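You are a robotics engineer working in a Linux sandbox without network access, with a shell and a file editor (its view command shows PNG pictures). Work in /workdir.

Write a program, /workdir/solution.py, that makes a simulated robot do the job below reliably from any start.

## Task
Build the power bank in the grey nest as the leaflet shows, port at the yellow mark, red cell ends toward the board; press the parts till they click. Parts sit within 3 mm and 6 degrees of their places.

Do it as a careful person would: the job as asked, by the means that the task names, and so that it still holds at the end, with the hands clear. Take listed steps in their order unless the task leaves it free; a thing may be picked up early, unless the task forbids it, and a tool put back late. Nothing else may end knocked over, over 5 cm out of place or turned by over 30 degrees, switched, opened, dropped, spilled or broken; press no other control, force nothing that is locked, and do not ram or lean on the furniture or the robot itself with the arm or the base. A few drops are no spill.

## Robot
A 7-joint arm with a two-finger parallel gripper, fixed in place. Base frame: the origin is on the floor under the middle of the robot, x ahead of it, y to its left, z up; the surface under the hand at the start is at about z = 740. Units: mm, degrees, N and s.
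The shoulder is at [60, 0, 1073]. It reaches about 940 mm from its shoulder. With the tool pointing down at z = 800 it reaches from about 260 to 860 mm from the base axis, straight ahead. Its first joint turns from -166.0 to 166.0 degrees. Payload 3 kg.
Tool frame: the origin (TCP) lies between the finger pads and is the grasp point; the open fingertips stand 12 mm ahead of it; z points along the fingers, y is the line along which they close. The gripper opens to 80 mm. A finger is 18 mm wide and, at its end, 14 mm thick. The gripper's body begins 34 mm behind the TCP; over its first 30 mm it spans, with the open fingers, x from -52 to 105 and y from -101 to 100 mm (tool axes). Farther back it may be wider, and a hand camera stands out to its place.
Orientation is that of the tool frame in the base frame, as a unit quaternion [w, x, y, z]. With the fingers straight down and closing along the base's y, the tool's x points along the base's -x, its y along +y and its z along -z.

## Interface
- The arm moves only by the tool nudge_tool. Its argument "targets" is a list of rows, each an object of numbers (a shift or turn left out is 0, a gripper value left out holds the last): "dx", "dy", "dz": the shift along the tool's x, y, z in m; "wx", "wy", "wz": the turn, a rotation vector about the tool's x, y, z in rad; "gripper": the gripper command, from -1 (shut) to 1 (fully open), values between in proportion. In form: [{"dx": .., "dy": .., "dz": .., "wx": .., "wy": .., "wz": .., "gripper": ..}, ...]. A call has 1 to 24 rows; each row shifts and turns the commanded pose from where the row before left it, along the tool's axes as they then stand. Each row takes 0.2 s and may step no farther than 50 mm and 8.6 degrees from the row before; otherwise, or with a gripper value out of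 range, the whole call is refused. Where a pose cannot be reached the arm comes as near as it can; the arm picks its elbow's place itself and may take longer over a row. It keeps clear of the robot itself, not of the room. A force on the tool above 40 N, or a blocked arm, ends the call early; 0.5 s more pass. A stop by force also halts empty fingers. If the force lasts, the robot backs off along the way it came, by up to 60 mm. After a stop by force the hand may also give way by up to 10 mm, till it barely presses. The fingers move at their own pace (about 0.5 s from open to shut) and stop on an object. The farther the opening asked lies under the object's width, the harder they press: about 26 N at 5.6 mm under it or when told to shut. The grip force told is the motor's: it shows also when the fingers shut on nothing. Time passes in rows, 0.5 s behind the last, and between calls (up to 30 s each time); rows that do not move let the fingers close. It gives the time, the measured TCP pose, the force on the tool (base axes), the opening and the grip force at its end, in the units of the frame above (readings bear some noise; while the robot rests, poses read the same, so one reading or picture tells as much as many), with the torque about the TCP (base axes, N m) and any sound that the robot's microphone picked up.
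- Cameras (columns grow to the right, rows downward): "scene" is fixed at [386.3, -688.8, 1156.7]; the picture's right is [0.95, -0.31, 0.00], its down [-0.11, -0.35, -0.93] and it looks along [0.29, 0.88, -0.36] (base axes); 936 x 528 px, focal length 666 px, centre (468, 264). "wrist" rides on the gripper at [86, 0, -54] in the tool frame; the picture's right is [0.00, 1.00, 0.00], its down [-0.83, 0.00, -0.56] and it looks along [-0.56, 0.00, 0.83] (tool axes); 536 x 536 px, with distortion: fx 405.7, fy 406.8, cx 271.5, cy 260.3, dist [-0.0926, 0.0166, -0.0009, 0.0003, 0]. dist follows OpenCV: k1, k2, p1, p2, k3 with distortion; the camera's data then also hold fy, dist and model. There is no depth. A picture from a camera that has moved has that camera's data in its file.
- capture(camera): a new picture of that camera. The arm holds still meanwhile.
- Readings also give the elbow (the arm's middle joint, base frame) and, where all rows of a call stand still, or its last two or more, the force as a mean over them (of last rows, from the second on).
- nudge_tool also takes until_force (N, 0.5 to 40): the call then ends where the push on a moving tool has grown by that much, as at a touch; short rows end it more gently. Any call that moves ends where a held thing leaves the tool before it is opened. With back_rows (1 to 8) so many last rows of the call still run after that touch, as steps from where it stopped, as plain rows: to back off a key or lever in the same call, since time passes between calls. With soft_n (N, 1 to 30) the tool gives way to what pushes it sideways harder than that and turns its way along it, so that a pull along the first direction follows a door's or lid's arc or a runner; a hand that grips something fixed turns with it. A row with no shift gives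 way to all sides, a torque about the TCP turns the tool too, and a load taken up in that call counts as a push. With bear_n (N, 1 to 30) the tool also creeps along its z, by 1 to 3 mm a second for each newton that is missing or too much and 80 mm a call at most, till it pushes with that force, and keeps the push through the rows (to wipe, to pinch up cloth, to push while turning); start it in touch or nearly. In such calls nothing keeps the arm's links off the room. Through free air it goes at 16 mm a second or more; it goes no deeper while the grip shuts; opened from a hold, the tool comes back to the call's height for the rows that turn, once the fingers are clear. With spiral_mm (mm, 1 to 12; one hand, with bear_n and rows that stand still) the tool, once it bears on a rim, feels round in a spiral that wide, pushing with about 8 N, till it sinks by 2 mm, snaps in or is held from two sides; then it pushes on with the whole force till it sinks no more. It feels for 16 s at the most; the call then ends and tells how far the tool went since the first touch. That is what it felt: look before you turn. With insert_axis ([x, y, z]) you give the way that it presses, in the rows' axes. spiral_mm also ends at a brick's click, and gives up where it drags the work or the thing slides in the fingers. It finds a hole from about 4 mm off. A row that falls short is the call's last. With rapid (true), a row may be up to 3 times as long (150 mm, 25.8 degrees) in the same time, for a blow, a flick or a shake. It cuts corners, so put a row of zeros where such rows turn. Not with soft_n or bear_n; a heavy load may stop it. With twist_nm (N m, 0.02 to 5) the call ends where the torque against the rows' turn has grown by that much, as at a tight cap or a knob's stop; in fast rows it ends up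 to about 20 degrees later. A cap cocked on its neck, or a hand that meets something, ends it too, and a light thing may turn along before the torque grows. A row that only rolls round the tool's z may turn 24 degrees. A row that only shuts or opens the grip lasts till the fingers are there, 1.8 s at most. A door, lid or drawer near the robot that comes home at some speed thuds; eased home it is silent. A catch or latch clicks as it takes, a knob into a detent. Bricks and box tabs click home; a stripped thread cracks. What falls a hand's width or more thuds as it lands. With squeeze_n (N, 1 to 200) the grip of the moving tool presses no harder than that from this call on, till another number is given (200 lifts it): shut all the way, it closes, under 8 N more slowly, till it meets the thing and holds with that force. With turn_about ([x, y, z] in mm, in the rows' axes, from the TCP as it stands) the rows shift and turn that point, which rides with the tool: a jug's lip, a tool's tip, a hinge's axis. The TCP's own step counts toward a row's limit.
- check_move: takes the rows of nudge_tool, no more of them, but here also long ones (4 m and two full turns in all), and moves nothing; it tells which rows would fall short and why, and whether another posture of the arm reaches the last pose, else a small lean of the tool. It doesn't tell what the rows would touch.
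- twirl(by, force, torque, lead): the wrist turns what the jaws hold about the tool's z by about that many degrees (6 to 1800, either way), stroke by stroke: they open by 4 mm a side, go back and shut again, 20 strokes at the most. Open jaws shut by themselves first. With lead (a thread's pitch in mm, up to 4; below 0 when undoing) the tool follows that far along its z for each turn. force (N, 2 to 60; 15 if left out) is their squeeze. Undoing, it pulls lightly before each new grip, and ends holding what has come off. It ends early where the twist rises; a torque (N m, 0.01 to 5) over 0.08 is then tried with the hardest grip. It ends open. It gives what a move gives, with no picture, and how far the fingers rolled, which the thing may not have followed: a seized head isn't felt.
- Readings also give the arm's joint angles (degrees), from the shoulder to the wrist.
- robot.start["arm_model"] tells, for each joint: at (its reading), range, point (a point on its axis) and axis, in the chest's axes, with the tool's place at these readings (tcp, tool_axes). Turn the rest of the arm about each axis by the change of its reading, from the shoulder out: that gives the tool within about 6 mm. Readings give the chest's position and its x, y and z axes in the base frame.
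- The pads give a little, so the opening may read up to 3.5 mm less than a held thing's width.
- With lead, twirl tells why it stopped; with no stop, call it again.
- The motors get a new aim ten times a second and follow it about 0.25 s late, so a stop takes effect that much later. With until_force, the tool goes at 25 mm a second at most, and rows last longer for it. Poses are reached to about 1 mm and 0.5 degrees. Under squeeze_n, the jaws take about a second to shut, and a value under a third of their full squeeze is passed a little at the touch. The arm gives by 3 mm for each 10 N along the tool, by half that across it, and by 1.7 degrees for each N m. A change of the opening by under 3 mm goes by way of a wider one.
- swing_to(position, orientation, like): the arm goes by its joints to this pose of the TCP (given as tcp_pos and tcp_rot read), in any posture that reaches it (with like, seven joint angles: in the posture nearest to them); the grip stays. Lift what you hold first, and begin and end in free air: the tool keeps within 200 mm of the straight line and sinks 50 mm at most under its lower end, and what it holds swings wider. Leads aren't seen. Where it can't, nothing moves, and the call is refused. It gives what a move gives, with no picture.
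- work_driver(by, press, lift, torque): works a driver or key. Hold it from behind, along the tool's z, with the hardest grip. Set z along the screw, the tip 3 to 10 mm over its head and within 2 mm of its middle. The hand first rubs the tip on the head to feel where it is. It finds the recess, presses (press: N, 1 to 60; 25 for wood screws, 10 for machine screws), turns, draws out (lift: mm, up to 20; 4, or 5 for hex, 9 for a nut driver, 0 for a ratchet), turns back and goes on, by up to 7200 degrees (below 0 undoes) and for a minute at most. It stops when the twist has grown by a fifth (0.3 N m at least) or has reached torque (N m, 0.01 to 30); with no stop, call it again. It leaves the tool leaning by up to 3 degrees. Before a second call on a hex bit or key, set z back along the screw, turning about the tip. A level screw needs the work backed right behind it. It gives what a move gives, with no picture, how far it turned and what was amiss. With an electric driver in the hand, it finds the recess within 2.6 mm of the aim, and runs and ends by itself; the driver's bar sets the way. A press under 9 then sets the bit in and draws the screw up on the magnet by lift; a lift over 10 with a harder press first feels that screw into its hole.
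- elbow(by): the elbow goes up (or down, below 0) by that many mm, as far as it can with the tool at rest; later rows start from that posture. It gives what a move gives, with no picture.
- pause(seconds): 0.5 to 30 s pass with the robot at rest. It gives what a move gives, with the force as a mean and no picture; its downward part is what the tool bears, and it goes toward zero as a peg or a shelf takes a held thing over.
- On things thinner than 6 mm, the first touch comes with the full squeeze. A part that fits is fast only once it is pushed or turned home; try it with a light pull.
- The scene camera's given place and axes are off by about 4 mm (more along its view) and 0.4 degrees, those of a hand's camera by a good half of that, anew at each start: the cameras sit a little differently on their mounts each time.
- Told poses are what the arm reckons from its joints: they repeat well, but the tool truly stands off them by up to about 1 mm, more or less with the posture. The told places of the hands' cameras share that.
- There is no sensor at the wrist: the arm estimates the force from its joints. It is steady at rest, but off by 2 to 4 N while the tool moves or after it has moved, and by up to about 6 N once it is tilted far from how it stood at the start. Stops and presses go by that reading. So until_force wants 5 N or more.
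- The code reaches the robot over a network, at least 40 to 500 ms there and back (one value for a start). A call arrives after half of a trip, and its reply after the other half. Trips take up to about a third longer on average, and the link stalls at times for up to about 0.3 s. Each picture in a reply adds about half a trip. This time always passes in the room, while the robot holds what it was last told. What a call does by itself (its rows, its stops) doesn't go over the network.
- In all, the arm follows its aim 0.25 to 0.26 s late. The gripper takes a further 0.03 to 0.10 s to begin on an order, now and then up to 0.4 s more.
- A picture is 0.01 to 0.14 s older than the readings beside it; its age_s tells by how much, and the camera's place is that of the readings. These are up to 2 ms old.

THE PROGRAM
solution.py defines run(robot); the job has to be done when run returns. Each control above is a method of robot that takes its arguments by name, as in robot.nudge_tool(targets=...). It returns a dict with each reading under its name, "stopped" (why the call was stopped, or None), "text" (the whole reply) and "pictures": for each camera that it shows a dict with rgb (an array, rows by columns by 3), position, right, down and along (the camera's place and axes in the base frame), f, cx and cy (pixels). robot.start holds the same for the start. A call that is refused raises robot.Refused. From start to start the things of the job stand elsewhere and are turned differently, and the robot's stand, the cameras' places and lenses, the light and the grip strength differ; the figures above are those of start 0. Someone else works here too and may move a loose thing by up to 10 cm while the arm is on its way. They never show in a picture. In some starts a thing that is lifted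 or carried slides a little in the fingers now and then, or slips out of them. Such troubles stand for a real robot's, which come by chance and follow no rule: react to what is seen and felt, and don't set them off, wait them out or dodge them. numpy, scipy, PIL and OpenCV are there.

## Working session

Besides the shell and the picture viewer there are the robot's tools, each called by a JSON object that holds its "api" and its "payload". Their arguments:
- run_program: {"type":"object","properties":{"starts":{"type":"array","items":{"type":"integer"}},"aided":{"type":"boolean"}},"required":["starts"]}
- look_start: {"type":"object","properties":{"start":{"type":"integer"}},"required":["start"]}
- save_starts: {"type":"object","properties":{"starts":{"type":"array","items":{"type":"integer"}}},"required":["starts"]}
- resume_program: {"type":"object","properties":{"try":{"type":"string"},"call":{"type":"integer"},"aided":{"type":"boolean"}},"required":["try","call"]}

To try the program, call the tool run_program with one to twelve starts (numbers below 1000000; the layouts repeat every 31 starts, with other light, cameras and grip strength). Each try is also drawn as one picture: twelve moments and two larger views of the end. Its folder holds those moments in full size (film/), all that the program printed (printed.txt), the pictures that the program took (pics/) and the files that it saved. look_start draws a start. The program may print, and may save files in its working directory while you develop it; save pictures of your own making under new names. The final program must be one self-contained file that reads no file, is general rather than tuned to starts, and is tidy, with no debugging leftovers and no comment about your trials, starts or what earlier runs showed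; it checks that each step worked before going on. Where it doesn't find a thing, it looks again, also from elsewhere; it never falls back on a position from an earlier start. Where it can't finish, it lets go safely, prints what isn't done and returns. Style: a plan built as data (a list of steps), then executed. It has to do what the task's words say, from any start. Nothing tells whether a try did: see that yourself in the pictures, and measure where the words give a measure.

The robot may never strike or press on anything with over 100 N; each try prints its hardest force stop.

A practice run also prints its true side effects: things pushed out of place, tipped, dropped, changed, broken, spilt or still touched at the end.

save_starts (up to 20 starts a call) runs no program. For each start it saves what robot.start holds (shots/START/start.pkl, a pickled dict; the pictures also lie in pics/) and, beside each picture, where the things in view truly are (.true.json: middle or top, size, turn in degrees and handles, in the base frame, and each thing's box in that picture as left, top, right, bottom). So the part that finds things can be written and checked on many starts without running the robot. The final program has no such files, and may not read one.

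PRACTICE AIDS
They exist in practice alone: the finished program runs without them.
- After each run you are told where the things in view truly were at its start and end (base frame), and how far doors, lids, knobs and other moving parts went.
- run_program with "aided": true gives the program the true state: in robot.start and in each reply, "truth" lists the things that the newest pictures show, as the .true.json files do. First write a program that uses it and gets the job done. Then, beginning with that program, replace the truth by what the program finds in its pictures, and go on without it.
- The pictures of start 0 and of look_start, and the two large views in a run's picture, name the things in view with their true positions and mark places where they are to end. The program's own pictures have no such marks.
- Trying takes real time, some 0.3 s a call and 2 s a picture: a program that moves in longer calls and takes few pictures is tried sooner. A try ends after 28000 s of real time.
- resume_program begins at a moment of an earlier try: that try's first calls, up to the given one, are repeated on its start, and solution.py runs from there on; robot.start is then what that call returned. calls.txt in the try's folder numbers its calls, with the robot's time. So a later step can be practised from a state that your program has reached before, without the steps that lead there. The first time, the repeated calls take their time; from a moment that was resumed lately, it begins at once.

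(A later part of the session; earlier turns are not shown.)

```bash
cd /workdir/dev; cat p3_view.py p4_find.py
```

```text
# ---------------------------------------------------------------- pictures

TABLE_Z = 740.0
TABLE_COLOUR = np.array([65.0, 88.0, 108.0])
CHROMA = np.eye(3) - 0.8 / 3


def sample(image, pixels):
    p = pixels.astype(np.float32)
    return cv2.remap(image, p[..., 0], p[..., 1], cv2.INTER_LINEAR, borderMode=cv2.BORDER_REPLICATE)


def tone(colours):
    level = colours.mean(-1, keepdims=True) + 15
    return np.concatenate([(colours + 15) / level, 0.35 * np.log(level)], axis=-1)


def unlikeness(a, b):
    return np.minimum(np.linalg.norm(tone(a) - tone(b), axis=-1), 0.45)


class View:
    """A picture without lens distortion, balanced so that the table has its usual colour."""

    def __init__(self, picture):
        rgb = picture["rgb"]
        self.f = picture["f"]
        self.size = np.array(rgb.shape[1::-1]) + 40
        self.middle = self.size / 2
        lens = np.array([[self.f, 0, picture["cx"]], [0, picture.get("fy", self.f), picture["cy"]], [0, 0, 1]])
        ideal = np.array([[self.f, 0, self.middle[0]], [0, self.f, self.middle[1]], [0, 0, 1]])
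        u, v = cv2.initUndistortRectifyMap(lens, np.array(picture.get("dist", np.zeros(5))), None, ideal,
                                           tuple(map(int, self.size)), cv2.CV_32FC1)
        self.valid = (u > 1) & (v > 1) & (u < rgb.shape[1] - 2) & (v < rgb.shape[0] - 2)
        self.valid[[0, -1]] = self.valid[:, [0, -1]] = False
        image = cv2.remap(rgb.astype(np.float32), u, v, cv2.INTER_CUBIC, borderMode=cv2.BORDER_REPLICATE)
        r, g, b = cv2.blur(image, (5, 5))[::4, ::4].reshape(-1, 3).T
        table = (b > 1.25 * r) & (g > 1.12 * r) & (b > 1.03 * g) & (b > 35)
        if table.sum() > 300:
            image *= (TABLE_COLOUR / [np.median(c[table]) for c in (r, g, b)]).astype(np.float32)
        self.image = cv2.GaussianBlur(np.maximum(image, 0), (0, 0), 0.6)
        axes = Rotation.from_matrix(np.c_[picture["right"], picture["down"], picture["along"]]).as_matrix()
        self.told = pose(picture["position"], axes)
        self.camera = self.told
        self.hand = []
        self.surprise = unlikeness(self.image, TABLE_COLOUR).astype(np.float32)

    def project(self, points):
        p = apply(inv(self.camera), points)
        return self.f * p[..., :2] / np.maximum(p[..., 2:], 1e-3) + self.middle

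    def rays(self, pixels):
        return np.c_[(pixels - self.middle) / self.f, np.ones(len(pixels))] @ self.camera[:3, :3].T

    def on_level(self, pixels, z):
        rays = self.rays(np.atleast_2d(pixels))
        return self.camera[:3, 3] + rays * ((z - self.camera[2, 3]) / np.minimum(rays[:, 2:], -1e-3))

    def inside(self, pixels):
        p = np.clip(np.round(pixels), 0, self.size - 1).astype(int)
        return self.valid[p[..., 1], p[..., 0]]

    def covered(self, scene, rim):
        """Mask of the pixels that the (shape, pose) in scene take up, widened by rim pixels."""
        mask = np.zeros(self.valid.shape, np.uint8)
        for shape, T in scene:
            for body, _ in shape.bodies:
                corners = apply(T, body.corners)
                corners = corners[apply(inv(self.camera), corners)[:, 2] > 10]
                if len(corners) > 2:
                    cv2.fillConvexPoly(mask, cv2.convexHull(self.project(corners).astype(np.int32)), 1)
        return cv2.dilate(mask, np.ones((rim, rim), np.uint8)) > 0

    def render(self, scene, pixels):
        """Depth, expected colour and number of the (shape, pose) in scene seen at pixels; the hand comes last."""
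        rays = self.rays(pixels)
        depth, owner = np.full(len(rays), 1e6), np.full(len(rays), -1)
        colour = np.tile(TABLE_COLOUR, (len(rays), 1))
        for k, (shape, T) in enumerate(list(scene) + self.hand):
            d, c = shape.trace(apply(inv(T), self.camera[:3, 3]), rays @ T[:3, :3])
            hit = d < depth
            depth[hit], colour[hit], owner[hit] = d[hit], c[hit], k
        return depth, colour, owner

    def expect(self, scene):
        """Notes how unlike the known scene each pixel is."""
        grid = np.stack(np.meshgrid(*[np.arange(0.5, n, 2) for n in self.size]), -1)
        colour = self.render(scene, grid.reshape(-1, 2))[1].reshape(*grid.shape[:2], 3)
        backdrop = cv2.resize(colour, tuple(map(int, self.size)), interpolation=cv2.INTER_LINEAR)
        self.surprise = unlikeness(self.image, backdrop).astype(np.float32)


class Outline:
    """The edges of a shape that stand out in a view, with the step in colour expected across each."""

    def __init__(self, view, shape, T, others=(), clearance=2.0):
        distance = np.linalg.norm(apply(T, shape.centre) - view.camera[:3, 3])
        pairs, share = shape.edge_points(2.5 * distance / view.f)
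        a, b = shape.corners[pairs[:, 0]], shape.corners[pairs[:, 1]]
        points = a + share[:, None] * (b - a)
        world = apply(T, points)
        pixels = view.project(world)
        along = view.project(apply(T, points + 0.05 * unit(b - a))) - pixels
        normals = unit(along)[:, ::-1] * [1, -1]
        depth = apply(inv(view.camera), world)[:, 2]
        i = np.flatnonzero(view.inside(pixels) & (depth > 20))
        scene = [(shape, T), *others]

        def sides(offset):
            both = np.vstack([pixels[i] - offset * normals[i], pixels[i] + offset * normals[i]])
            return [x.reshape(2, len(i), *x.shape[1:]) for x in view.render(scene, both)]

        d, c, owner = sides(0.08)
        step = (c[1] - c[0]) @ CHROMA
        keep = ((np.abs(d - depth[i]) < 1.5) & (owner == 0)).any(0) & (np.linalg.norm(step, axis=1) > 7)
        i, c, step = i[keep], c[:, keep], step[keep]
        _, wide, _ = sides(clearance)
        keep = np.linalg.norm((wide - c) @ CHROMA, axis=2).max(0) < 0.5 * np.linalg.norm(step, axis=1)
        i = i[keep]
        self.view, self.step = view, step[keep]
        self.points, self.normals, self.pairs, self.share = points[i], normals[i], pairs[i], share[i]

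    def search(self, T, reach):
        """Finds each edge within reach pixels of where the pose T puts it."""
        pixels = self.view.project(apply(T, self.points))
        offsets = np.arange(-reach - 1.5, reach + 1.51, 0.5)
        across = pixels[:, None] + offsets[None, :, None] * self.normals[:, None]
        side = self.normals[:, None, ::-1] * [1, -1]
        profile = sum(sample(self.view.image, across + k * side) for k in (-1, 0, 1)) / 3
        change = (profile[:, 4:] - profile[:, :-4]) @ CHROMA
        size = np.linalg.norm(self.step, axis=1)
        slope = np.einsum("nkc,nc->nk", change, self.step / size[:, None])
        likeness = slope / (np.linalg.norm(change, axis=2) + 1e-6)
        mid = slope[:, 1:-1]
        peak = (mid >= slope[:, :-2]) & (mid > slope[:, 2:]) & (likeness[:, 1:-1] > 0.6)
        strength = np.minimum(mid / size[:, None], 0.6)
        merit = np.where(peak, strength * (1 - 0.5 * (offsets[3:-3] / reach) ** 2), 0)
        n, k = np.arange(len(pixels)), merit.argmax(1)
        left, top, right = slope[n, k], slope[n, k + 1], slope[n, k + 2]
        found = offsets[k + 3] + 0.25 * np.clip((right - left) / (2 * top - left - right + 1e-6), -1, 1)
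        self.targets = pixels + found[:, None] * self.normals
        seen = (merit[n, k] > 0.1) & (top > 2.5) & self.view.inside(self.targets)
        self.weights = seen * np.clip(top / 15, 0.3, 1)

    def errors(self, T):
        return ((self.view.project(apply(T, self.points)) - self.targets) * self.normals).sum(1)


def robust(errors, scale):
    return 1 / (1 + (errors / scale) ** 2)


def solve(errors_of, weights, spread, x, scale):
    """A few robust Gauss-Newton steps; spread says how far each unknown is expected to be from zero."""
    for _ in range(4):
        errors = errors_of(x)
        slopes = np.stack([errors_of(x + 0.01 * d) - errors for d in np.eye(len(x))], axis=1) / 0.01
        w = weights * robust(errors, scale)
        x = x - np.linalg.solve(slopes.T @ (w[:, None] * slopes) + np.diag(spread ** -2.0),
                                slopes.T @ (w * errors) + x / spread ** 2)
    return x


def evidence(outlines):
    """Weights of the edge points; the errors of one view go together, so their sum is limited."""
    return np.concatenate([o.weights * min(8, 500 / max(o.weights.sum(), 1)) for o in outlines])


def agreement(outlines, T):
    """Share of the edges that lie where T puts them; it is low if those of any one direction do not."""
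    shares = []
    for o in outlines:
        hits = o.normals[(o.weights > 0) & (np.abs(o.errors(T)) < 1)]
        shares.append(np.sqrt(np.linalg.det(hits.T @ hits + np.eye(2))
                              / np.linalg.det(o.normals.T @ o.normals + 3 * np.eye(2))))
    return np.average(shares, weights=[len(o.points) for o in outlines])


def fit(views, shape, T, spread, others=(), axes=LEVEL, reaches=(6, 3, 2), start=None):
    """Moves a shape from T till its edges lie on the pictures'; spread holds six freedoms along axes.

    Returns the pose and the share of the edges that agree with it.
    """
    pivot = pose(apply(T, shape.centre), axes[:3, :3])
    rest = inv(pivot) @ T

    def moved(x):
        return pivot @ twist(x) @ rest

    x = np.zeros(6) if start is None else untwist(inv(pivot) @ start @ inv(rest))
    for reach in reaches:
        outlines = [o for o in (Outline(v, shape, moved(x), others) for v in views) if len(o.points)]
        if not outlines:
            return T, 0.0
        for o in outlines:
            o.search(moved(x), reach)
        x = solve(lambda x: np.concatenate([o.errors(moved(x)) for o in outlines]),
                  evidence(outlines), np.array(spread, float), x, reach / 4)
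    return moved(x), agreement(outlines, moved(x))


def calibrate(views, nest):
    """Finds the nest and the camera's error on its mount from views all round the nest."""
    spread = np.array([20, 20, 0.7, 0.1, 0.1, 10, 3, 3, 6, 0.4, 0.4, 0.4])
    x = np.zeros(12)

    def settle(x):
        for view in views:
            view.camera = view.told @ twist(x[6:])
        return nest @ twist(x[:6])

    for reach in (20, 12, 7, 4, 3, 2):
        T = settle(x)
        outlines = [o for o in (Outline(v, NEST, T) for v in views) if len(o.points)]
        for o in outlines:
            o.search(T, reach)
        x = solve(lambda x: np.concatenate([o.errors(T) for T in [settle(x)] for o in outlines]),
                  evidence(outlines), spread, x, reach / 4)
    return settle(x), twist(x[6:]), agreement(outlines, settle(x))


def match(view, shape, T, slack, others=()):
    """Slides the shape's picture by up to slack mm.

    Returns how much of the view it explains that the known scene does not, and where its centre then appears.
    """
    centre = apply(T, shape.centre)
    corners = view.project(apply(T, shape.corners))
    low, high = corners.min(0), corners.max(0)
    step = np.sqrt(np.prod(high - low) / 350)
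    pixels = np.stack(np.meshgrid(*[np.arange(a + step / 2, b, step) for a, b in zip(low, high)]), -1).reshape(-1, 2)
    _, colour, owner = view.render([(shape, T), *others], pixels)
    own = (owner == 0) & view.inside(pixels)
    if own.sum() < 20:
        return -1.0, centre
    scale = view.f / np.linalg.norm(centre - view.camera[:3, 3])
    slides = scale * slack * np.stack(np.meshgrid(*[np.linspace(-1, 1, 13)] * 2), -1).reshape(-1, 2)
    slid = slides[:, None] + pixels[own]
    gain = (sample(view.surprise, slid) - unlikeness(sample(view.image, slid), colour[own])).sum(1)
    return gain.max() * (step / scale) ** 2, view.on_level(view.project(centre) + slides[gain.argmax()], centre[2])[0]


def missing(view, shape, T, others):
    """Tells whether a shape should be in plain sight, yet the view is more like the scene without it."""
    pixels = view.project(apply(T, shape.hull_points(1.5)))
    _, colour, owner = view.render([(shape, T), *others], pixels)
    own = (owner == 0) & view.inside(pixels)
    if own.mean() < 0.3:
        return False
    seen, without = sample(view.image, pixels[None, own])[0], view.render(others, pixels[own])[1]
    return (unlikeness(seen, colour[own]) - unlikeness(seen, without)).mean() > 0.05


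def colour_mask(view, name):
    r, g, b = np.moveaxis(view.image + 4, -1, 0)
    mask = {
        "green": lambda: (b < 0.72 * g) & (r > 0.62 * g) & (r < 0.98 * g),
        "dark green": lambda: (r < 0.72 * g) & (b < 0.9 * g) & (b > r),
        "purple": lambda: (r > 1.04 * g) & (b > 1.3 * g),
        "orange": lambda: (g < 0.72 * r) & (g > 0.42 * r) & (b < 0.75 * g),
        "yellow": lambda: (g < 0.95 * r) & (g > 0.7 * r) & (b < 0.55 * g),
        "light blue": lambda: (g - cv2.medianBlur(np.clip(g, 0, 255).astype(np.uint8), 61) > 18) & (b > 0.85 * g),
        "white": lambda: (r > 85) & (b < 1.12 * r) & (b > 0.72 * r) & (g < 1.15 * r),
        "black": lambda: (g < 52) & (b < 1.25 * r) & (b > 0.85 * r) & (g < 1.2 * r),
        "table": lambda: (b > 1.25 * r) & (b > 1.08 * g) & (g > 1.1 * r),
    }[name]()
    return mask & view.valid & ~view.covered(view.hand, 9)


def blobs(view, name, z, smallest, largest, hidden=()):
    """Outlines, on the level z, of the patches of a colour whose area in square mm lies in a range."""
    mask = (colour_mask(view, name) & (cv2.erode(view.surprise, np.ones((3, 3))) > 0.14)
            & ~view.covered(hidden, 5)).astype(np.uint8)
    mask = cv2.morphologyEx(mask, cv2.MORPH_CLOSE, np.ones((5, 5), np.uint8))
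    found = []
    for contour in cv2.findContours(mask, cv2.RETR_EXTERNAL, cv2.CHAIN_APPROX_NONE)[0]:
        if cv2.contourArea(contour) > 8:
            outline = view.on_level(contour[:, 0].astype(float), z)[:, :2].astype(np.float32)
            if smallest < cv2.contourArea(outline) < largest and np.linalg.norm(outline.mean(0)) < 1150:
                found.append(outline)
    return found


def middle_of(outline):
    return np.array(cv2.minAreaRect(outline)[0])


def spots_of(view, kind, hidden):
    """Where the view shows a kind's colour that the known scene does not explain."""
    z = TABLE_Z + 10
    return [np.array([*middle_of(outline), z]) for outline in blobs(view, kind.colour, z, *kind.patch, hidden)]


def crossing(views, points):
    """Where the lines of sight through points come nearest to each other."""
    A = 0.005 * np.outer(Z, Z)
    b = A @ points[0]
    for view, point in zip(views, points):
        sight = unit(point - view.camera[:3, 3])
        across = np.eye(3) - np.outer(sight, sight)
        A, b = A + across, b + across @ point
    return np.linalg.solve(A, b)


def distinct(kind, attitudes, spacing):
    """A choice of the attitudes that differ by spacing degrees, as far as a part of this kind can tell."""
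    turns = Rotation.from_matrix(np.array(attitudes)[:, :3, :3])
    same = Rotation.from_matrix(np.array(kind.symmetries)[:, :3, :3])
    quaternions, free, chosen = turns.as_quat(), np.ones(len(attitudes), bool), []
    while free.any():
        k = free.argmax()
        chosen.append(attitudes[k])
        free &= np.abs(quaternions @ (turns[k] * same).as_quat().T).max(1) < np.cos(np.radians(spacing) / 2)
    return chosen


def lying(kind, rests):
    return distinct(kind, [turn(Z, yaw) @ rest for rest in rests for yaw in range(0, 360, 15)], 12)


def fallen(kind):
    turns = Rotation.random(20000, random_state=0).as_matrix()
    turns = turns[np.argsort(-turns[:, 2, 2])]
    return distinct(kind, [pose(rotation=R) for R in turns if R[2, 2] >= np.cos(np.radians(kind.tumble))],
                    9 + 480 / kind.size)


@dataclass(eq=False)
class Part:
    """A loose part; flat tells that it lies on the bare table."""
    kind: Kind
    pose: np.ndarray
    flat: bool = True
    agrees: float = 0.0     # share of its edges seen when it was found
    merit: float = 0.0

    @property
    def centre(self):
        return apply(self.pose, self.kind.shape.centre)


def fit_part(views, kind, T, spread, others, axes=LEVEL, **options):
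    """fit() for a part: a round one is kept from spinning about its own axis."""
    found, agrees = fit(views, kind.shape, T, spread, others, axes, **options)
    if kind.round_about >= 0:
        axis = np.eye(3)[kind.round_about]
        found = found @ turn(axis, -untwist(inv(T) @ found)[3:] @ axis)
    return found, agrees


def locate(views, kind, middle, attitudes, flat, others):
    """The part that best explains the views, of some attitudes near a middle point."""
    shape, tried = kind.shape, []
    for attitude in attitudes:
        centre = apply(attitude, shape.centre)
        T = pose([*middle[:2], TABLE_Z + centre[2] if flat else middle[2]] - centre) @ attitude
        gains, points = zip(*[match(view, shape, T, 4 + kind.size / 10) for view in views])
        found = np.mean(points, axis=0) if flat else crossing(views, points)
        tried.append((sum(gains), pose(found - apply(T, shape.centre)) @ T))
    tried.sort(key=lambda t: -t[0])
    spread = (10, 10, 0.6, 0.2, 0.2, 15) if flat else (10, 10, 10, 15, 15, 15)
    parts = [Part(kind, tried[0][1])]
    for gain, T in tried[:4 * len(views)]:
        if gain > 0.5 * tried[0][0]:
            T, agrees = fit_part(views, kind, T, spread, others, reaches=(8, 8, 5, 3, 2)[flat:])
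            merit = agrees * sum(match(view, shape, T, 0.3, others)[0] for view in views)
            parts.append(Part(kind, T, flat, agrees, merit))
    return max(parts, key=lambda part: part.merit)


def lookalikes(colour):
    return [kind for kind in KINDS.values() if kind.colour == colour]


def find_nest(views, hidden):
    best, most = None, 0.0
    for view in views:
        for outline in blobs(view, "yellow", TABLE_Z + 9, 200, 900, hidden):
            _, _, axes = np.linalg.svd(outline - outline.mean(0), full_matrices=False)
            for flip in (0, 180):
                T = (shift(*middle_of(outline), TABLE_Z) @ turn(Z, flip + np.degrees(np.arctan2(*axes[1, ::-1])))
                     @ shift(-76.5))
                T, agrees = fit([view], NEST, T, (10, 10, 3, 0.2, 0.2, 10), reaches=(12, 8, 5, 3, 2))
                merit = agrees * match(view, NEST, T, 0.3)[0]
                if agrees > 0.5 and merit > most:
                    best, most = T, merit
    return None if best is None else shift(*best[:2, 3], TABLE_Z) @ turn(Z, heading(best))


def find_leaflet(views):
    """The leaflet's stand as a list of one (shape, pose) or none, from where its white sheet meets the table."""
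    points = []
    for view in views:
        white = cv2.morphologyEx(colour_mask(view, "white").astype(np.uint8), cv2.MORPH_OPEN, np.ones((3, 3)))
        _, labels, stats, _ = cv2.connectedComponentsWithStats(white)
        sheet = (stats[labels, cv2.CC_STAT_AREA] > 1500) & (labels > 0)
        rows, columns = np.nonzero(sheet[6:] & ~sheet[5:-1] & colour_mask(view, "table")[:-6])
        points.append(view.on_level(np.c_[columns, rows + 5.5], TABLE_Z)[:, :2])
    points = np.vstack(points)
    points = points[np.linalg.norm(points, axis=1) < 1300]
    if len(points) < 60:
        return []
    best = np.zeros(len(points), bool)
    for a, b in points[np.random.default_rng(0).integers(len(points), size=(500, 2))]:
        near = np.abs((points - a) @ (unit(b - a)[::-1] * [1, -1])) < 3
        if np.linalg.norm(b - a) > 120 and near.sum() > best.sum():
            best = near
    if best.sum() < 60:
        return []
    centre = points[best].mean(0)
    away = np.linalg.svd(points[best] - centre, full_matrices=False)[2][1]
    T = shift(*centre, TABLE_Z) @ turn(Z, np.degrees(np.arctan2(*(away * np.sign(away @ centre))[::-1])))
    left, right = np.percentile((points[best] - centre) @ T[:2, 1], [0.5, 99.5])
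    left, right = min(left, right - 420), max(right, left + 420)
    return [(Shape([(np.vstack([layer(-6.5, 190, left, right, 0), layer(145, 150, left, right, 267)]), WHITE)]), T)]
```

```bash
cd /workdir/dev; cat p5_arm.py p6_bench.py
```

```text
# ---------------------------------------------------------------- the arm

YAW_RANGE = (-108, 198)
LONGEST_REACH = 716.0


def attitude(yaw, lean=(0, 0)):
    """The tool pointing down, turned by yaw and then leant by a level rotation vector."""
    return twist([0, 0, 0, *lean, 0]) @ turn(Z, yaw) @ DOWN


def lean_of(tool):
    axis = np.cross(-Z, tool[:3, 2])
    return unit(axis)[:2] * np.degrees(np.arctan2(np.linalg.norm(axis), -tool[2, 2]))


class Arm:
    def __init__(self, robot):
        self.robot = robot
        self.shoulder = np.array(robot.start["chest position"]) + robot.start["arm_model"]["point"][1]
        self.camera_error = np.eye(4)
        self.bias = np.zeros(3)
        self.clicks = 0
        self.note(robot.start)
        self.view_of(robot.start["pictures"]["wrist"])

    def note(self, reply):
        w, x, y, z = reply["tcp_rot"]
        self.told = np.array(reply["tcp_pos"])
        self.tool = pose(self.told + self.bias, Rotation.from_quat([x, y, z, w]).as_matrix())
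        self.opening, self.force = reply["opening"], np.array(reply["force"])
        self.stopped = reply["stopped"]
        self.listen(reply)

    def listen(self, reply):
        self.clicks += any(sound in str(reply.get("heard")) for sound in ("snap", "click"))

    def view_of(self, picture):
        view = View(picture)
        self.tool = view.tool = view.told @ inv(MOUNT)
        self.bias = self.tool[:3, 3] - self.told
        view.camera = view.told @ self.camera_error
        view.hand = fingers(self.tool, self.opening)
        return view

    def look(self):
        reply = self.robot.capture(camera="wrist")
        self.listen(reply)
        return self.view_of(reply["pictures"]["wrist"])

    def bearing(self, position):
        x, y = position[:2] - self.shoulder[:2]
        return np.degrees(np.arctan2(y, x))

    def wrist_turn(self, tool):
        """The tool's yaw against the direction in which the arm stretches."""
        yaw = heading(inv(attitude(0, lean_of(tool)) @ inv(DOWN)) @ tool @ inv(DOWN))
        return wrap(yaw - self.bearing(tool[:3, 3]) - 45) + 45

    def stretch(self, tool):
        """Distance from the shoulder to the wrist."""
        offset = tool[:3, 3] - 207 * tool[:3, 2] - self.shoulder
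        along = offset @ tool[:3, 2]
        return np.hypot(along, np.sqrt(offset @ offset - along ** 2) - 88)

    def reaches(self, tool, spare=0.0):
        outward = unit((tool[:3, 3] - self.shoulder) * [1, 1, 0])
        return (280 < self.stretch(tool) < LONGEST_REACH - spare and tool[:3, 2] @ outward > -0.64
                and YAW_RANGE[0] + spare < self.wrist_turn(tool) < YAW_RANGE[1] - spare)

    def between(self, a, b, step=45.0):
        """Poses from a to b, turning the way that the wrist can."""
        yaws = [self.wrist_turn(T) + self.bearing(T[:3, 3]) for T in (a, b)]
        first, last = [np.r_[T[:3, 3], yaw, lean_of(T)] for T, yaw in zip((a, b), yaws)]
        change = last - first
        count = max(np.linalg.norm(change[:3]) / step, (abs(change[3]) + np.linalg.norm(change[4:])) / 8, 1)
        return [pose(v[:3]) @ attitude(v[3], v[4:]) for v in np.linspace(first, last, int(np.ceil(count)) + 1)[1:]]

    def follow(self, poses, opening=None, still=3, **options):
        """Goes through the poses; tells whether nothing stopped it."""
        rows = []
        for a, b in zip([self.tool] + poses, poses):
            v = untwist(inv(a) @ b)
            rows.append(dict(zip(("dx", "dy", "dz", "wx", "wy", "wz"),
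                                 map(float, np.r_[v[:3] / 1000, np.radians(v[3:])]))))
        rows += [{"dx": 0.0} for _ in range(still)]
        if opening is not None:
            rows[0]["gripper"] = float(np.clip(opening / 40 - 1, -1, 1))
        for i in range(0, len(rows), 24):
            self.note(self.robot.nudge_tool(targets=rows[i:i + 24], **options))
            if self.stopped:
                return False
        return True

    def move(self, goal, step=45.0, **options):
        return self.follow(self.between(self.tool, goal, step), **options)

    def trim(self, goal, tolerance):
        """Corrects what the arm's friction leaves of a move, in damped steps."""
        for _ in range(5):
            error = untwist(inv(self.tool @ shift(z=TIP)) @ goal @ shift(z=TIP))
            level = (self.tool[:3, :3] @ error[:3]) * [1, 1, 0.4]
            if np.linalg.norm(level) < tolerance and np.abs(error[3:]).max() < 0.5:
                break
            share = 0.6 if np.linalg.norm(error[:3]) < 2 else 1.0
            if not self.move(self.tool @ twist(share * untwist(inv(self.tool) @ goal)), still=2):
                return False
        return True

    def grip(self, opening):
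        self.follow([], opening, still=4)


# ---------------------------------------------------------------- what is known of the table

def distance(points, obstacles):
    """Least distance of points from the (bodies, pose) in obstacles."""
    least = np.inf
    for bodies, T in obstacles:
        local = apply(inv(T), points)
        for body in bodies:
            near = local[((local - body.centre) ** 2).sum(1) < (body.radius + 15) ** 2]
            if len(near):
                least = min(least, (near @ body.planes[:, :3].T + body.planes[:, 3]).max(1).min())
    return least


def as_obstacles(scene):
    return [([body for body, _ in shape.bodies], T) for shape, T in scene]


class Bench:
    def __init__(self):
        self.home = self.nest = None    # the nest as first measured, and as the arm finds it now
        self.base = None                # the frame of the lower shell in the nest
        self.leaflet, self.clutter, self.views = [], [], []
        self.loose = []                 # parts
        self.fitted = {}                # the seat of each step that is done
        self.snags = []                 # where the fingertips have met something unseen

    def parts(self, without=None):
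        return ([(step.kind, self.base @ seat) for step, seat in self.fitted.items()]
                + [(part.kind, part.pose) for part in self.loose if part is not without])

    def scenery(self, without=None):
        return [(NEST, self.nest)] + [(kind.shape, T) for kind, T in self.parts(without)]

    def obstacles(self, without=None):
        return [(kind.solids, T) for kind, T in self.parts(without)] + as_obstacles([(NEST, self.nest)]) + self.clutter

    def roof(self):
        """The height above which the hand and its load can cross the table."""
        return max([TABLE_Z + 29] + [apply(T, kind.shape.corners)[:, 2].max() + 4 for kind, T in self.parts()])

    def clear_of_leaflet(self, points):
        return distance(points, as_obstacles(self.leaflet)) > 4.5

    def pending(self):
        return [step for step in PLAN if step not in self.fitted]

    def free_seats(self, step):
        return [seat for seat in step.seats if not any(seat is taken for taken in self.fitted.values())]

    def seat_of(self, part, step):
        """The seat in which a part stands ready to be pressed, or None."""
        for seat in self.free_seats(step):
            for S in part.kind.symmetries:
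                error = untwist(inv(self.base @ seat) @ part.pose @ S)
                if np.linalg.norm(error[:2]) < 2.5 and error[2] < step.proud + 2.5 and np.linalg.norm(error[3:]) < 10:
                    return seat
        return None

    def bare(self, points):
        """Tells whether points of the table have been seen empty and nothing is known to lie there now."""
        seen = np.zeros(len(points), bool)
        for view, table in self.views:
            pixels = np.clip(np.round(view.project(points)), 0, view.size - 1).astype(int)
            seen |= table[pixels[:, 1], pixels[:, 0]]
        return seen.mean() > 0.97 and distance(points + 3 * Z, self.obstacles()) > 2.5

    def add(self, part):
        """Notes a loose part, in place of what was thought to lie there."""
        shape = part.kind.shape
        reach = np.maximum(0.6 * (shape.high - shape.low), 14)
        self.loose = [other for other in self.loose if other.kind.colour != part.kind.colour
                      or (np.abs(apply(inv(part.pose), other.centre) - shape.centre) > reach).any()] + [part]

    def take_stock(self, views):
        """Notes the loose parts, the bare table and the low holders in views from afar."""
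        self.views = [(view, colour_mask(view, "table")) for view in views]
        for colour in dict.fromkeys(kind.colour for kind in KINDS.values()):
            kinds, scenery = lookalikes(colour), self.scenery()
            found = [locate([view], kind, spot, lying(kind, kind.rests[:1]), True, scenery)
                     for view in views for spot in spots_of(view, kinds[0], scenery + self.leaflet) for kind in kinds]
            for part in sorted(found, key=lambda part: part.merit):
                if part.agrees > 0.45:
                    self.add(part)
        for view in views:
            for colour, height in (("white", 9.0), ("black", 7.0)):
                for outline in blobs(view, colour, TABLE_Z + height, 700, 7000, self.scenery() + self.leaflet):
                    hull = cv2.convexHull(outline)[:, 0]
                    corners = np.vstack([np.c_[hull, np.full(len(hull), TABLE_Z + z)] for z in (0, height)])
                    self.clutter.append((solid(corners), LEVEL))

    def measure(self, part, prior, views, reaches):
        """Refines a loose part's pose; tells whether the newest view still shows it there."""
        kind, others = part.kind, self.scenery(part) + self.leaflet
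        spread = (5, 5, 0.6, 0.3, 0.3, 8) if part.flat else (5, 5, 0.8, 1.5, 1.5, 8)
        T, agrees = fit_part(views, kind, prior, spread, others, reaches=reaches, start=part.pose)
        if len(views) > 1:
            agrees = fit(views[-1:], kind.shape, T, [0.3] * 6, others, reaches=(3, 2))[1]
        there = agrees > (0.15 if len(views) > 1 else max(0.3, 0.5 * part.agrees))
        if there:
            part.pose = T
        return there

    def measure_build(self, view, held):
        """Corrects the nest for the arm's present posture, and the shell for its play in the nest."""
        parts = [(step.kind.shape, seat) for step, seat in self.fitted.items()]
        T, agrees = fit([view], NEST, self.home, (1.5, 1.5, 0.5, 0.2, 0.2, 0.5),
                        [(shape, self.base @ seat) for shape, seat in parts] + held, reaches=(5, 3, 2), start=self.nest)
        if agrees > 0.4:
            self.base, self.nest = T @ inv(self.nest) @ self.base, T
        if parts:
            T, agrees = fit([view], merged(parts), self.nest @ SHELL_IN_NEST, (0.6, 0.6, 0.2, 0.1, 0.1, 0.4),
                            [(NEST, self.nest)] + held, reaches=(4, 3, 2), start=self.base)
            if agrees > 0.4:
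                self.base = T


# ---------------------------------------------------------------- choosing poses for the hand

PITCHES = {angle: turn(Y, angle) for angle in range(-52, 53, 4)}
ROLLS = {angle: turn(X, angle) for angle in range(-16, 17, 4)}


@dataclass
class Grasp:
    grip: Grip
    tool: np.ndarray    # in the part's frame
    opening: float      # on the way in

    def in_hand(self):
        """The part's pose in the tool once the pads have centred it and turned it square."""
        T = inv(self.tool)
        point, axis = apply(T, self.grip.point), T[:3, :3] @ self.grip.axis
        swing = np.cross(axis * np.sign(axis[1]), Y)
        swing = turn(unit(swing), np.degrees(np.arcsin(np.linalg.norm(swing))))
        return pose(point * [1, 0, 1]) @ swing @ pose(-point) @ T


def release_pose(kind, rest, grip, in_hand, most_tip=24):
    """The tool's pose over the origin from which a held part comes to lie as in rest, or None.

    The part may tip and sink the last bit by itself, unless it is top-heavy and is to stand upright.
    """
    hold = min((rest @ S @ inv(in_hand) for S in kind.symmetries), key=lambda T: T[2, 2])
    points = hand_points(min(80, grip.width + 8))
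    delicate = kind.top_heavy and rest is kind.rests[0]
    for tip, sink in [(0, 0)] if delicate else product(range(0, most_tip + 1, 8), (0, 5)):
        T = twist([0, 0, 0, *-tip * unit(lean_of(hold)), 0]) @ hold
        T = raised(T, sink - lowest(T @ in_hand, kind.corners))
        if T[2, 2] < -0.62 and lowest(T, points) > 0.3:
            return T
    return None


class Planner:
    def __init__(self, arm, bench):
        self.arm, self.bench = arm, bench

    def viewpoints(self, point, range_, turns=(0, 45, -45, 90, -90, 170), tilts=(0, -15, 12, -30)):
        """Free poses from which the camera sees a point in the middle of its picture."""
        points = hand_points(80)
        for extra, tilt, angle in product((0, 40, 90, 160), tilts, turns):
            R = turn(Z, self.arm.bearing(point) + angle) @ turn(Y, -tilt) @ DOWN
            tool = pose(point - apply(R @ MOUNT, Z * (range_ + extra))) @ R
            hand = apply(tool, points)
            if self.arm.reaches(tool, 10) and hand[:, 2].min() > TABLE_Z + 45 and self.bench.clear_of_leaflet(hand):
                yield tool

    def approaches(self, part, skews):
        """Poses of the tool that put the pads on a part: (cost, grip, pose, whether it is square to the part).

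        A skew turns the pads about the upright, away from the part's sides; they turn it square as they close.
        """
        kind = part.kind
        for grip, skew, side in product(kind.grips, skews, (1, -1)):
            axis = part.pose[:3, :3] @ grip.axis
            if kind.round_about == 0 and grip.axis[0] == 0:
                axis = unit(np.cross(Z, part.pose[:3, 0]))
                grip = replace(grip, axis=part.pose[:3, :3].T @ axis)
            if abs(axis[2]) > 0.7:
                continue
            across = side * apply(turn(Z, skew), axis)
            down = unit(across * across[2] - Z)
            level = pose(apply(part.pose, grip.point), np.c_[np.cross(across, down), across, down])
            cost = grip.cost + 60 * abs(axis[2]) + abs(self.arm.wrist_turn(level) - 45) / 60 + abs(skew)
            for pitch, pitched in PITCHES.items():
                x, _, z = part.pose[:3, :3].T @ (level @ pitched)[:3, 2] * 0.9999
                askew = np.degrees(abs(np.arcsin(x)) if kind.round_about == 0 else np.arccos(-z))
                for roll, rolled in ROLLS.items():
                    if grip.width * abs(rolled[1, 2]) < 10:
                        yield (cost + 0.4 * abs(pitch) + 0.6 * askew + 2.5 * abs(roll), grip,
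                               level @ rolled @ pitched, abs(roll) <= 4 and not skew)

    def grasps(self, part, tries=None, margin=1.5, skews=(0,)):
        """Ways to take a part that keep margin mm off other things, the plainest first."""
        kind, others = part.kind, self.bench.obstacles(part) + self.bench.snags
        floor = lowest(part.pose, kind.corners) if part.flat else TABLE_Z
        for _, grip, aimed, square in sorted(self.approaches(part, skews), key=lambda option: option[0])[:tries]:
            aimed, grip = aimed @ shift(z=grip.bite - TIP), replace(grip, fitting=grip.fitting and square)
            if not self.arm.reaches(aimed, 6):
                continue
            for room in (26, 18) if any(skews) else (12, 7):
                opening = min(80, grip.width + room)
                points = hand_points(opening)
                lift = max(0, floor + 1 - lowest(aimed, points))
                if lift > 7 * abs(aimed[2, 0]):
                    continue
                tool = aimed @ shift(lift and lift / aimed[2, 0])
                hand, grasp = apply(tool, points), Grasp(grip, inv(part.pose) @ tool, opening)
                if (self.bench.clear_of_leaflet(hand) and distance(hand, [(kind.solids, part.pose)]) > 0.5
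                        and min(distance(hand - back * tool[:3, 2], others) for back in (0, 15)) > margin
                        and distance(hand_points(grip.width + 1), [(kind.solids, grasp.in_hand())]) > 0):
                    yield grasp
                    break

    def skewed_grasp(self, part):
        """A grasp that turns a part on the table, where it has room for that, or None."""
        others = self.bench.obstacles(part) + as_obstacles(self.bench.leaflet)
        body = part.kind.shape.hull_points(5)
        return next((grasp for grasp in self.grasps(part, skews=(15, -15, 28, -28, 40, -40))
                     if distance(apply(part.pose @ grasp.tool @ grasp.in_hand(), body), others) > 0), None)

    def useful_grasp(self, part, step, tries=None):
        """A grasp by which a part can be fitted, or else be laid down more handily than it lies; or None."""
        kind, seen = part.kind, []
        for grasp in islice(self.grasps(part, tries), 60):
            if self.seating(step, grasp.grip, grasp.in_hand()):
                return grasp
            seen.append(grasp)
        present = np.argmax([max((rest @ S)[2, :3] @ part.pose[2, :3] for S in kind.symmetries) for rest in kind.rests])
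        return next((grasp for tip, grasp, rest in product((8, 16), seen, kind.rests[:present])
                     if release_pose(kind, rest, grasp.grip, grasp.in_hand(), tip) is not None), None)

    def dragging(self, part):
        """How to slide a part to where it can be grasped: (pose of the shut hand on its top, shift), or None."""
        arm, bench, shape = self.arm, self.bench, part.kind.shape
        others = bench.obstacles(part) + as_obstacles(bench.leaflet)
        body = apply(part.pose, shape.hull_points(5))
        top, points = np.r_[part.centre[:2], body[:, 2].max()], hand_points(0)
        bearing, middle = arm.bearing(top), arm.shoulder[:2] + [500, 0]
        tools = [pose(top) @ attitude(bearing + yaw, -lean * turn(Z, bearing)[:2, 1]) @ shift(z=-TIP)
                 for lean in (0, 10, 20, 30) for yaw in (0, 30, -30, 60, -60, 90, -90)]
        ways = [length * turn(Z, angle)[:3, 0] for length in (35, 60, 90, 125) for angle in range(0, 360, 10)]
        for way in sorted(ways, key=lambda way: np.linalg.norm(way) + np.linalg.norm((top + way)[:2] - middle) / 2):
            stages = np.linspace(0.2 * way, way, 9)
            if (any(distance(body + stage, others) < 1.5 for stage in stages)
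                    or len(list(self.grasps(replace(part, pose=pose(way) @ part.pose), 200))) < 8):
                continue
            for tool in tools:
                hand = apply(tool, points)
                if all(arm.reaches(pose(stage) @ tool, 6) and distance(hand + stage, others) > 1.5
                       and bench.clear_of_leaflet(hand + stage) for stage in (0 * way, *stages)):
                    return tool, way
        return None

    def seating(self, step, grip, in_hand):
        """How a part held like this gets to its seat: (its pose there, height at which to let go), or None."""
        if not grip.fitting:
            return None
        kind, seat = step.kind, self.bench.free_seats(step)[0]
        tools = [self.bench.base @ seat @ S @ inv(in_hand) for S in kind.symmetries]
        leans = np.array([np.linalg.norm(lean_of(T)) for T in tools])
        costs = leans + [abs(self.arm.wrist_turn(T) - 80) / 40 for T in tools]
        points, obstacles = hand_points(grip.width + RELEASE), self.bench.obstacles()
        for k in np.argsort(costs)[:8]:
            hand = apply(tools[k], points)
            if leans[k] < 30 and self.arm.reaches(tools[k], 2) and self.bench.clear_of_leaflet(hand):
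                for height in np.arange(0, kind.gap + 0.1, 0.5):
                    if distance(hand + height * Z, obstacles) > 0.3:
                        return seat @ kind.symmetries[k], height
        return None

    def parking(self, step, grip, in_hand):
        """A pose over the table in which to let go of the held part, so as to take it in a better way, or None."""
        arm, bench, kind = self.arm, self.bench, step.kind
        ring = np.vstack([lathe(0, 0, [(r, TABLE_Z)], 24) for r in np.arange(5, kind.size / 2 + 36, 8)])
        spots = [arm.shoulder[:2] + r * turn(Z, a)[:2, 0] for r in range(440, 721, 35) for a in range(-32, 45, 4)]
        spots = sorted((spot for spot in spots if bench.bare(ring + [*spot, 0])),
                       key=lambda spot: np.linalg.norm(spot - arm.tool[:2, 3]))
        points, obstacles, last_resort = hand_points(min(80, grip.width + 8)), bench.obstacles(), None

        def free(tool):
            hand = apply(tool, points)
            return arm.reaches(tool, 12) and distance(hand, obstacles) > 3 and bench.clear_of_leaflet(hand)

        for rest in kind.rests:
            hold = release_pose(kind, rest, grip, in_hand)
            if hold is None:
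                continue
            places = (shift(*spot, TABLE_Z) @ turn(Z, heading(arm.tool) - heading(hold) + angle)
                      for spot in spots[::2] for angle in sorted(range(-160, 181, 20), key=abs))
            for place in islice((place for place in places if free(place @ hold)), 60):
                if self.useful_grasp(Part(kind, place @ rest), step, 400):
                    return place @ hold @ in_hand
                if last_resort is None:
                    last_resort = place @ hold @ in_hand
        if last_resort is None:
            plumb = attitude(heading(arm.tool @ inv(DOWN)))
            plumb = raised(plumb, TABLE_Z - min(lowest(plumb @ in_hand, kind.corners), lowest(plumb, points) - 1))
            return next((shift(*spot) @ plumb @ in_hand for spot in spots if free(shift(*spot) @ plumb)), None)
        return last_resort
```

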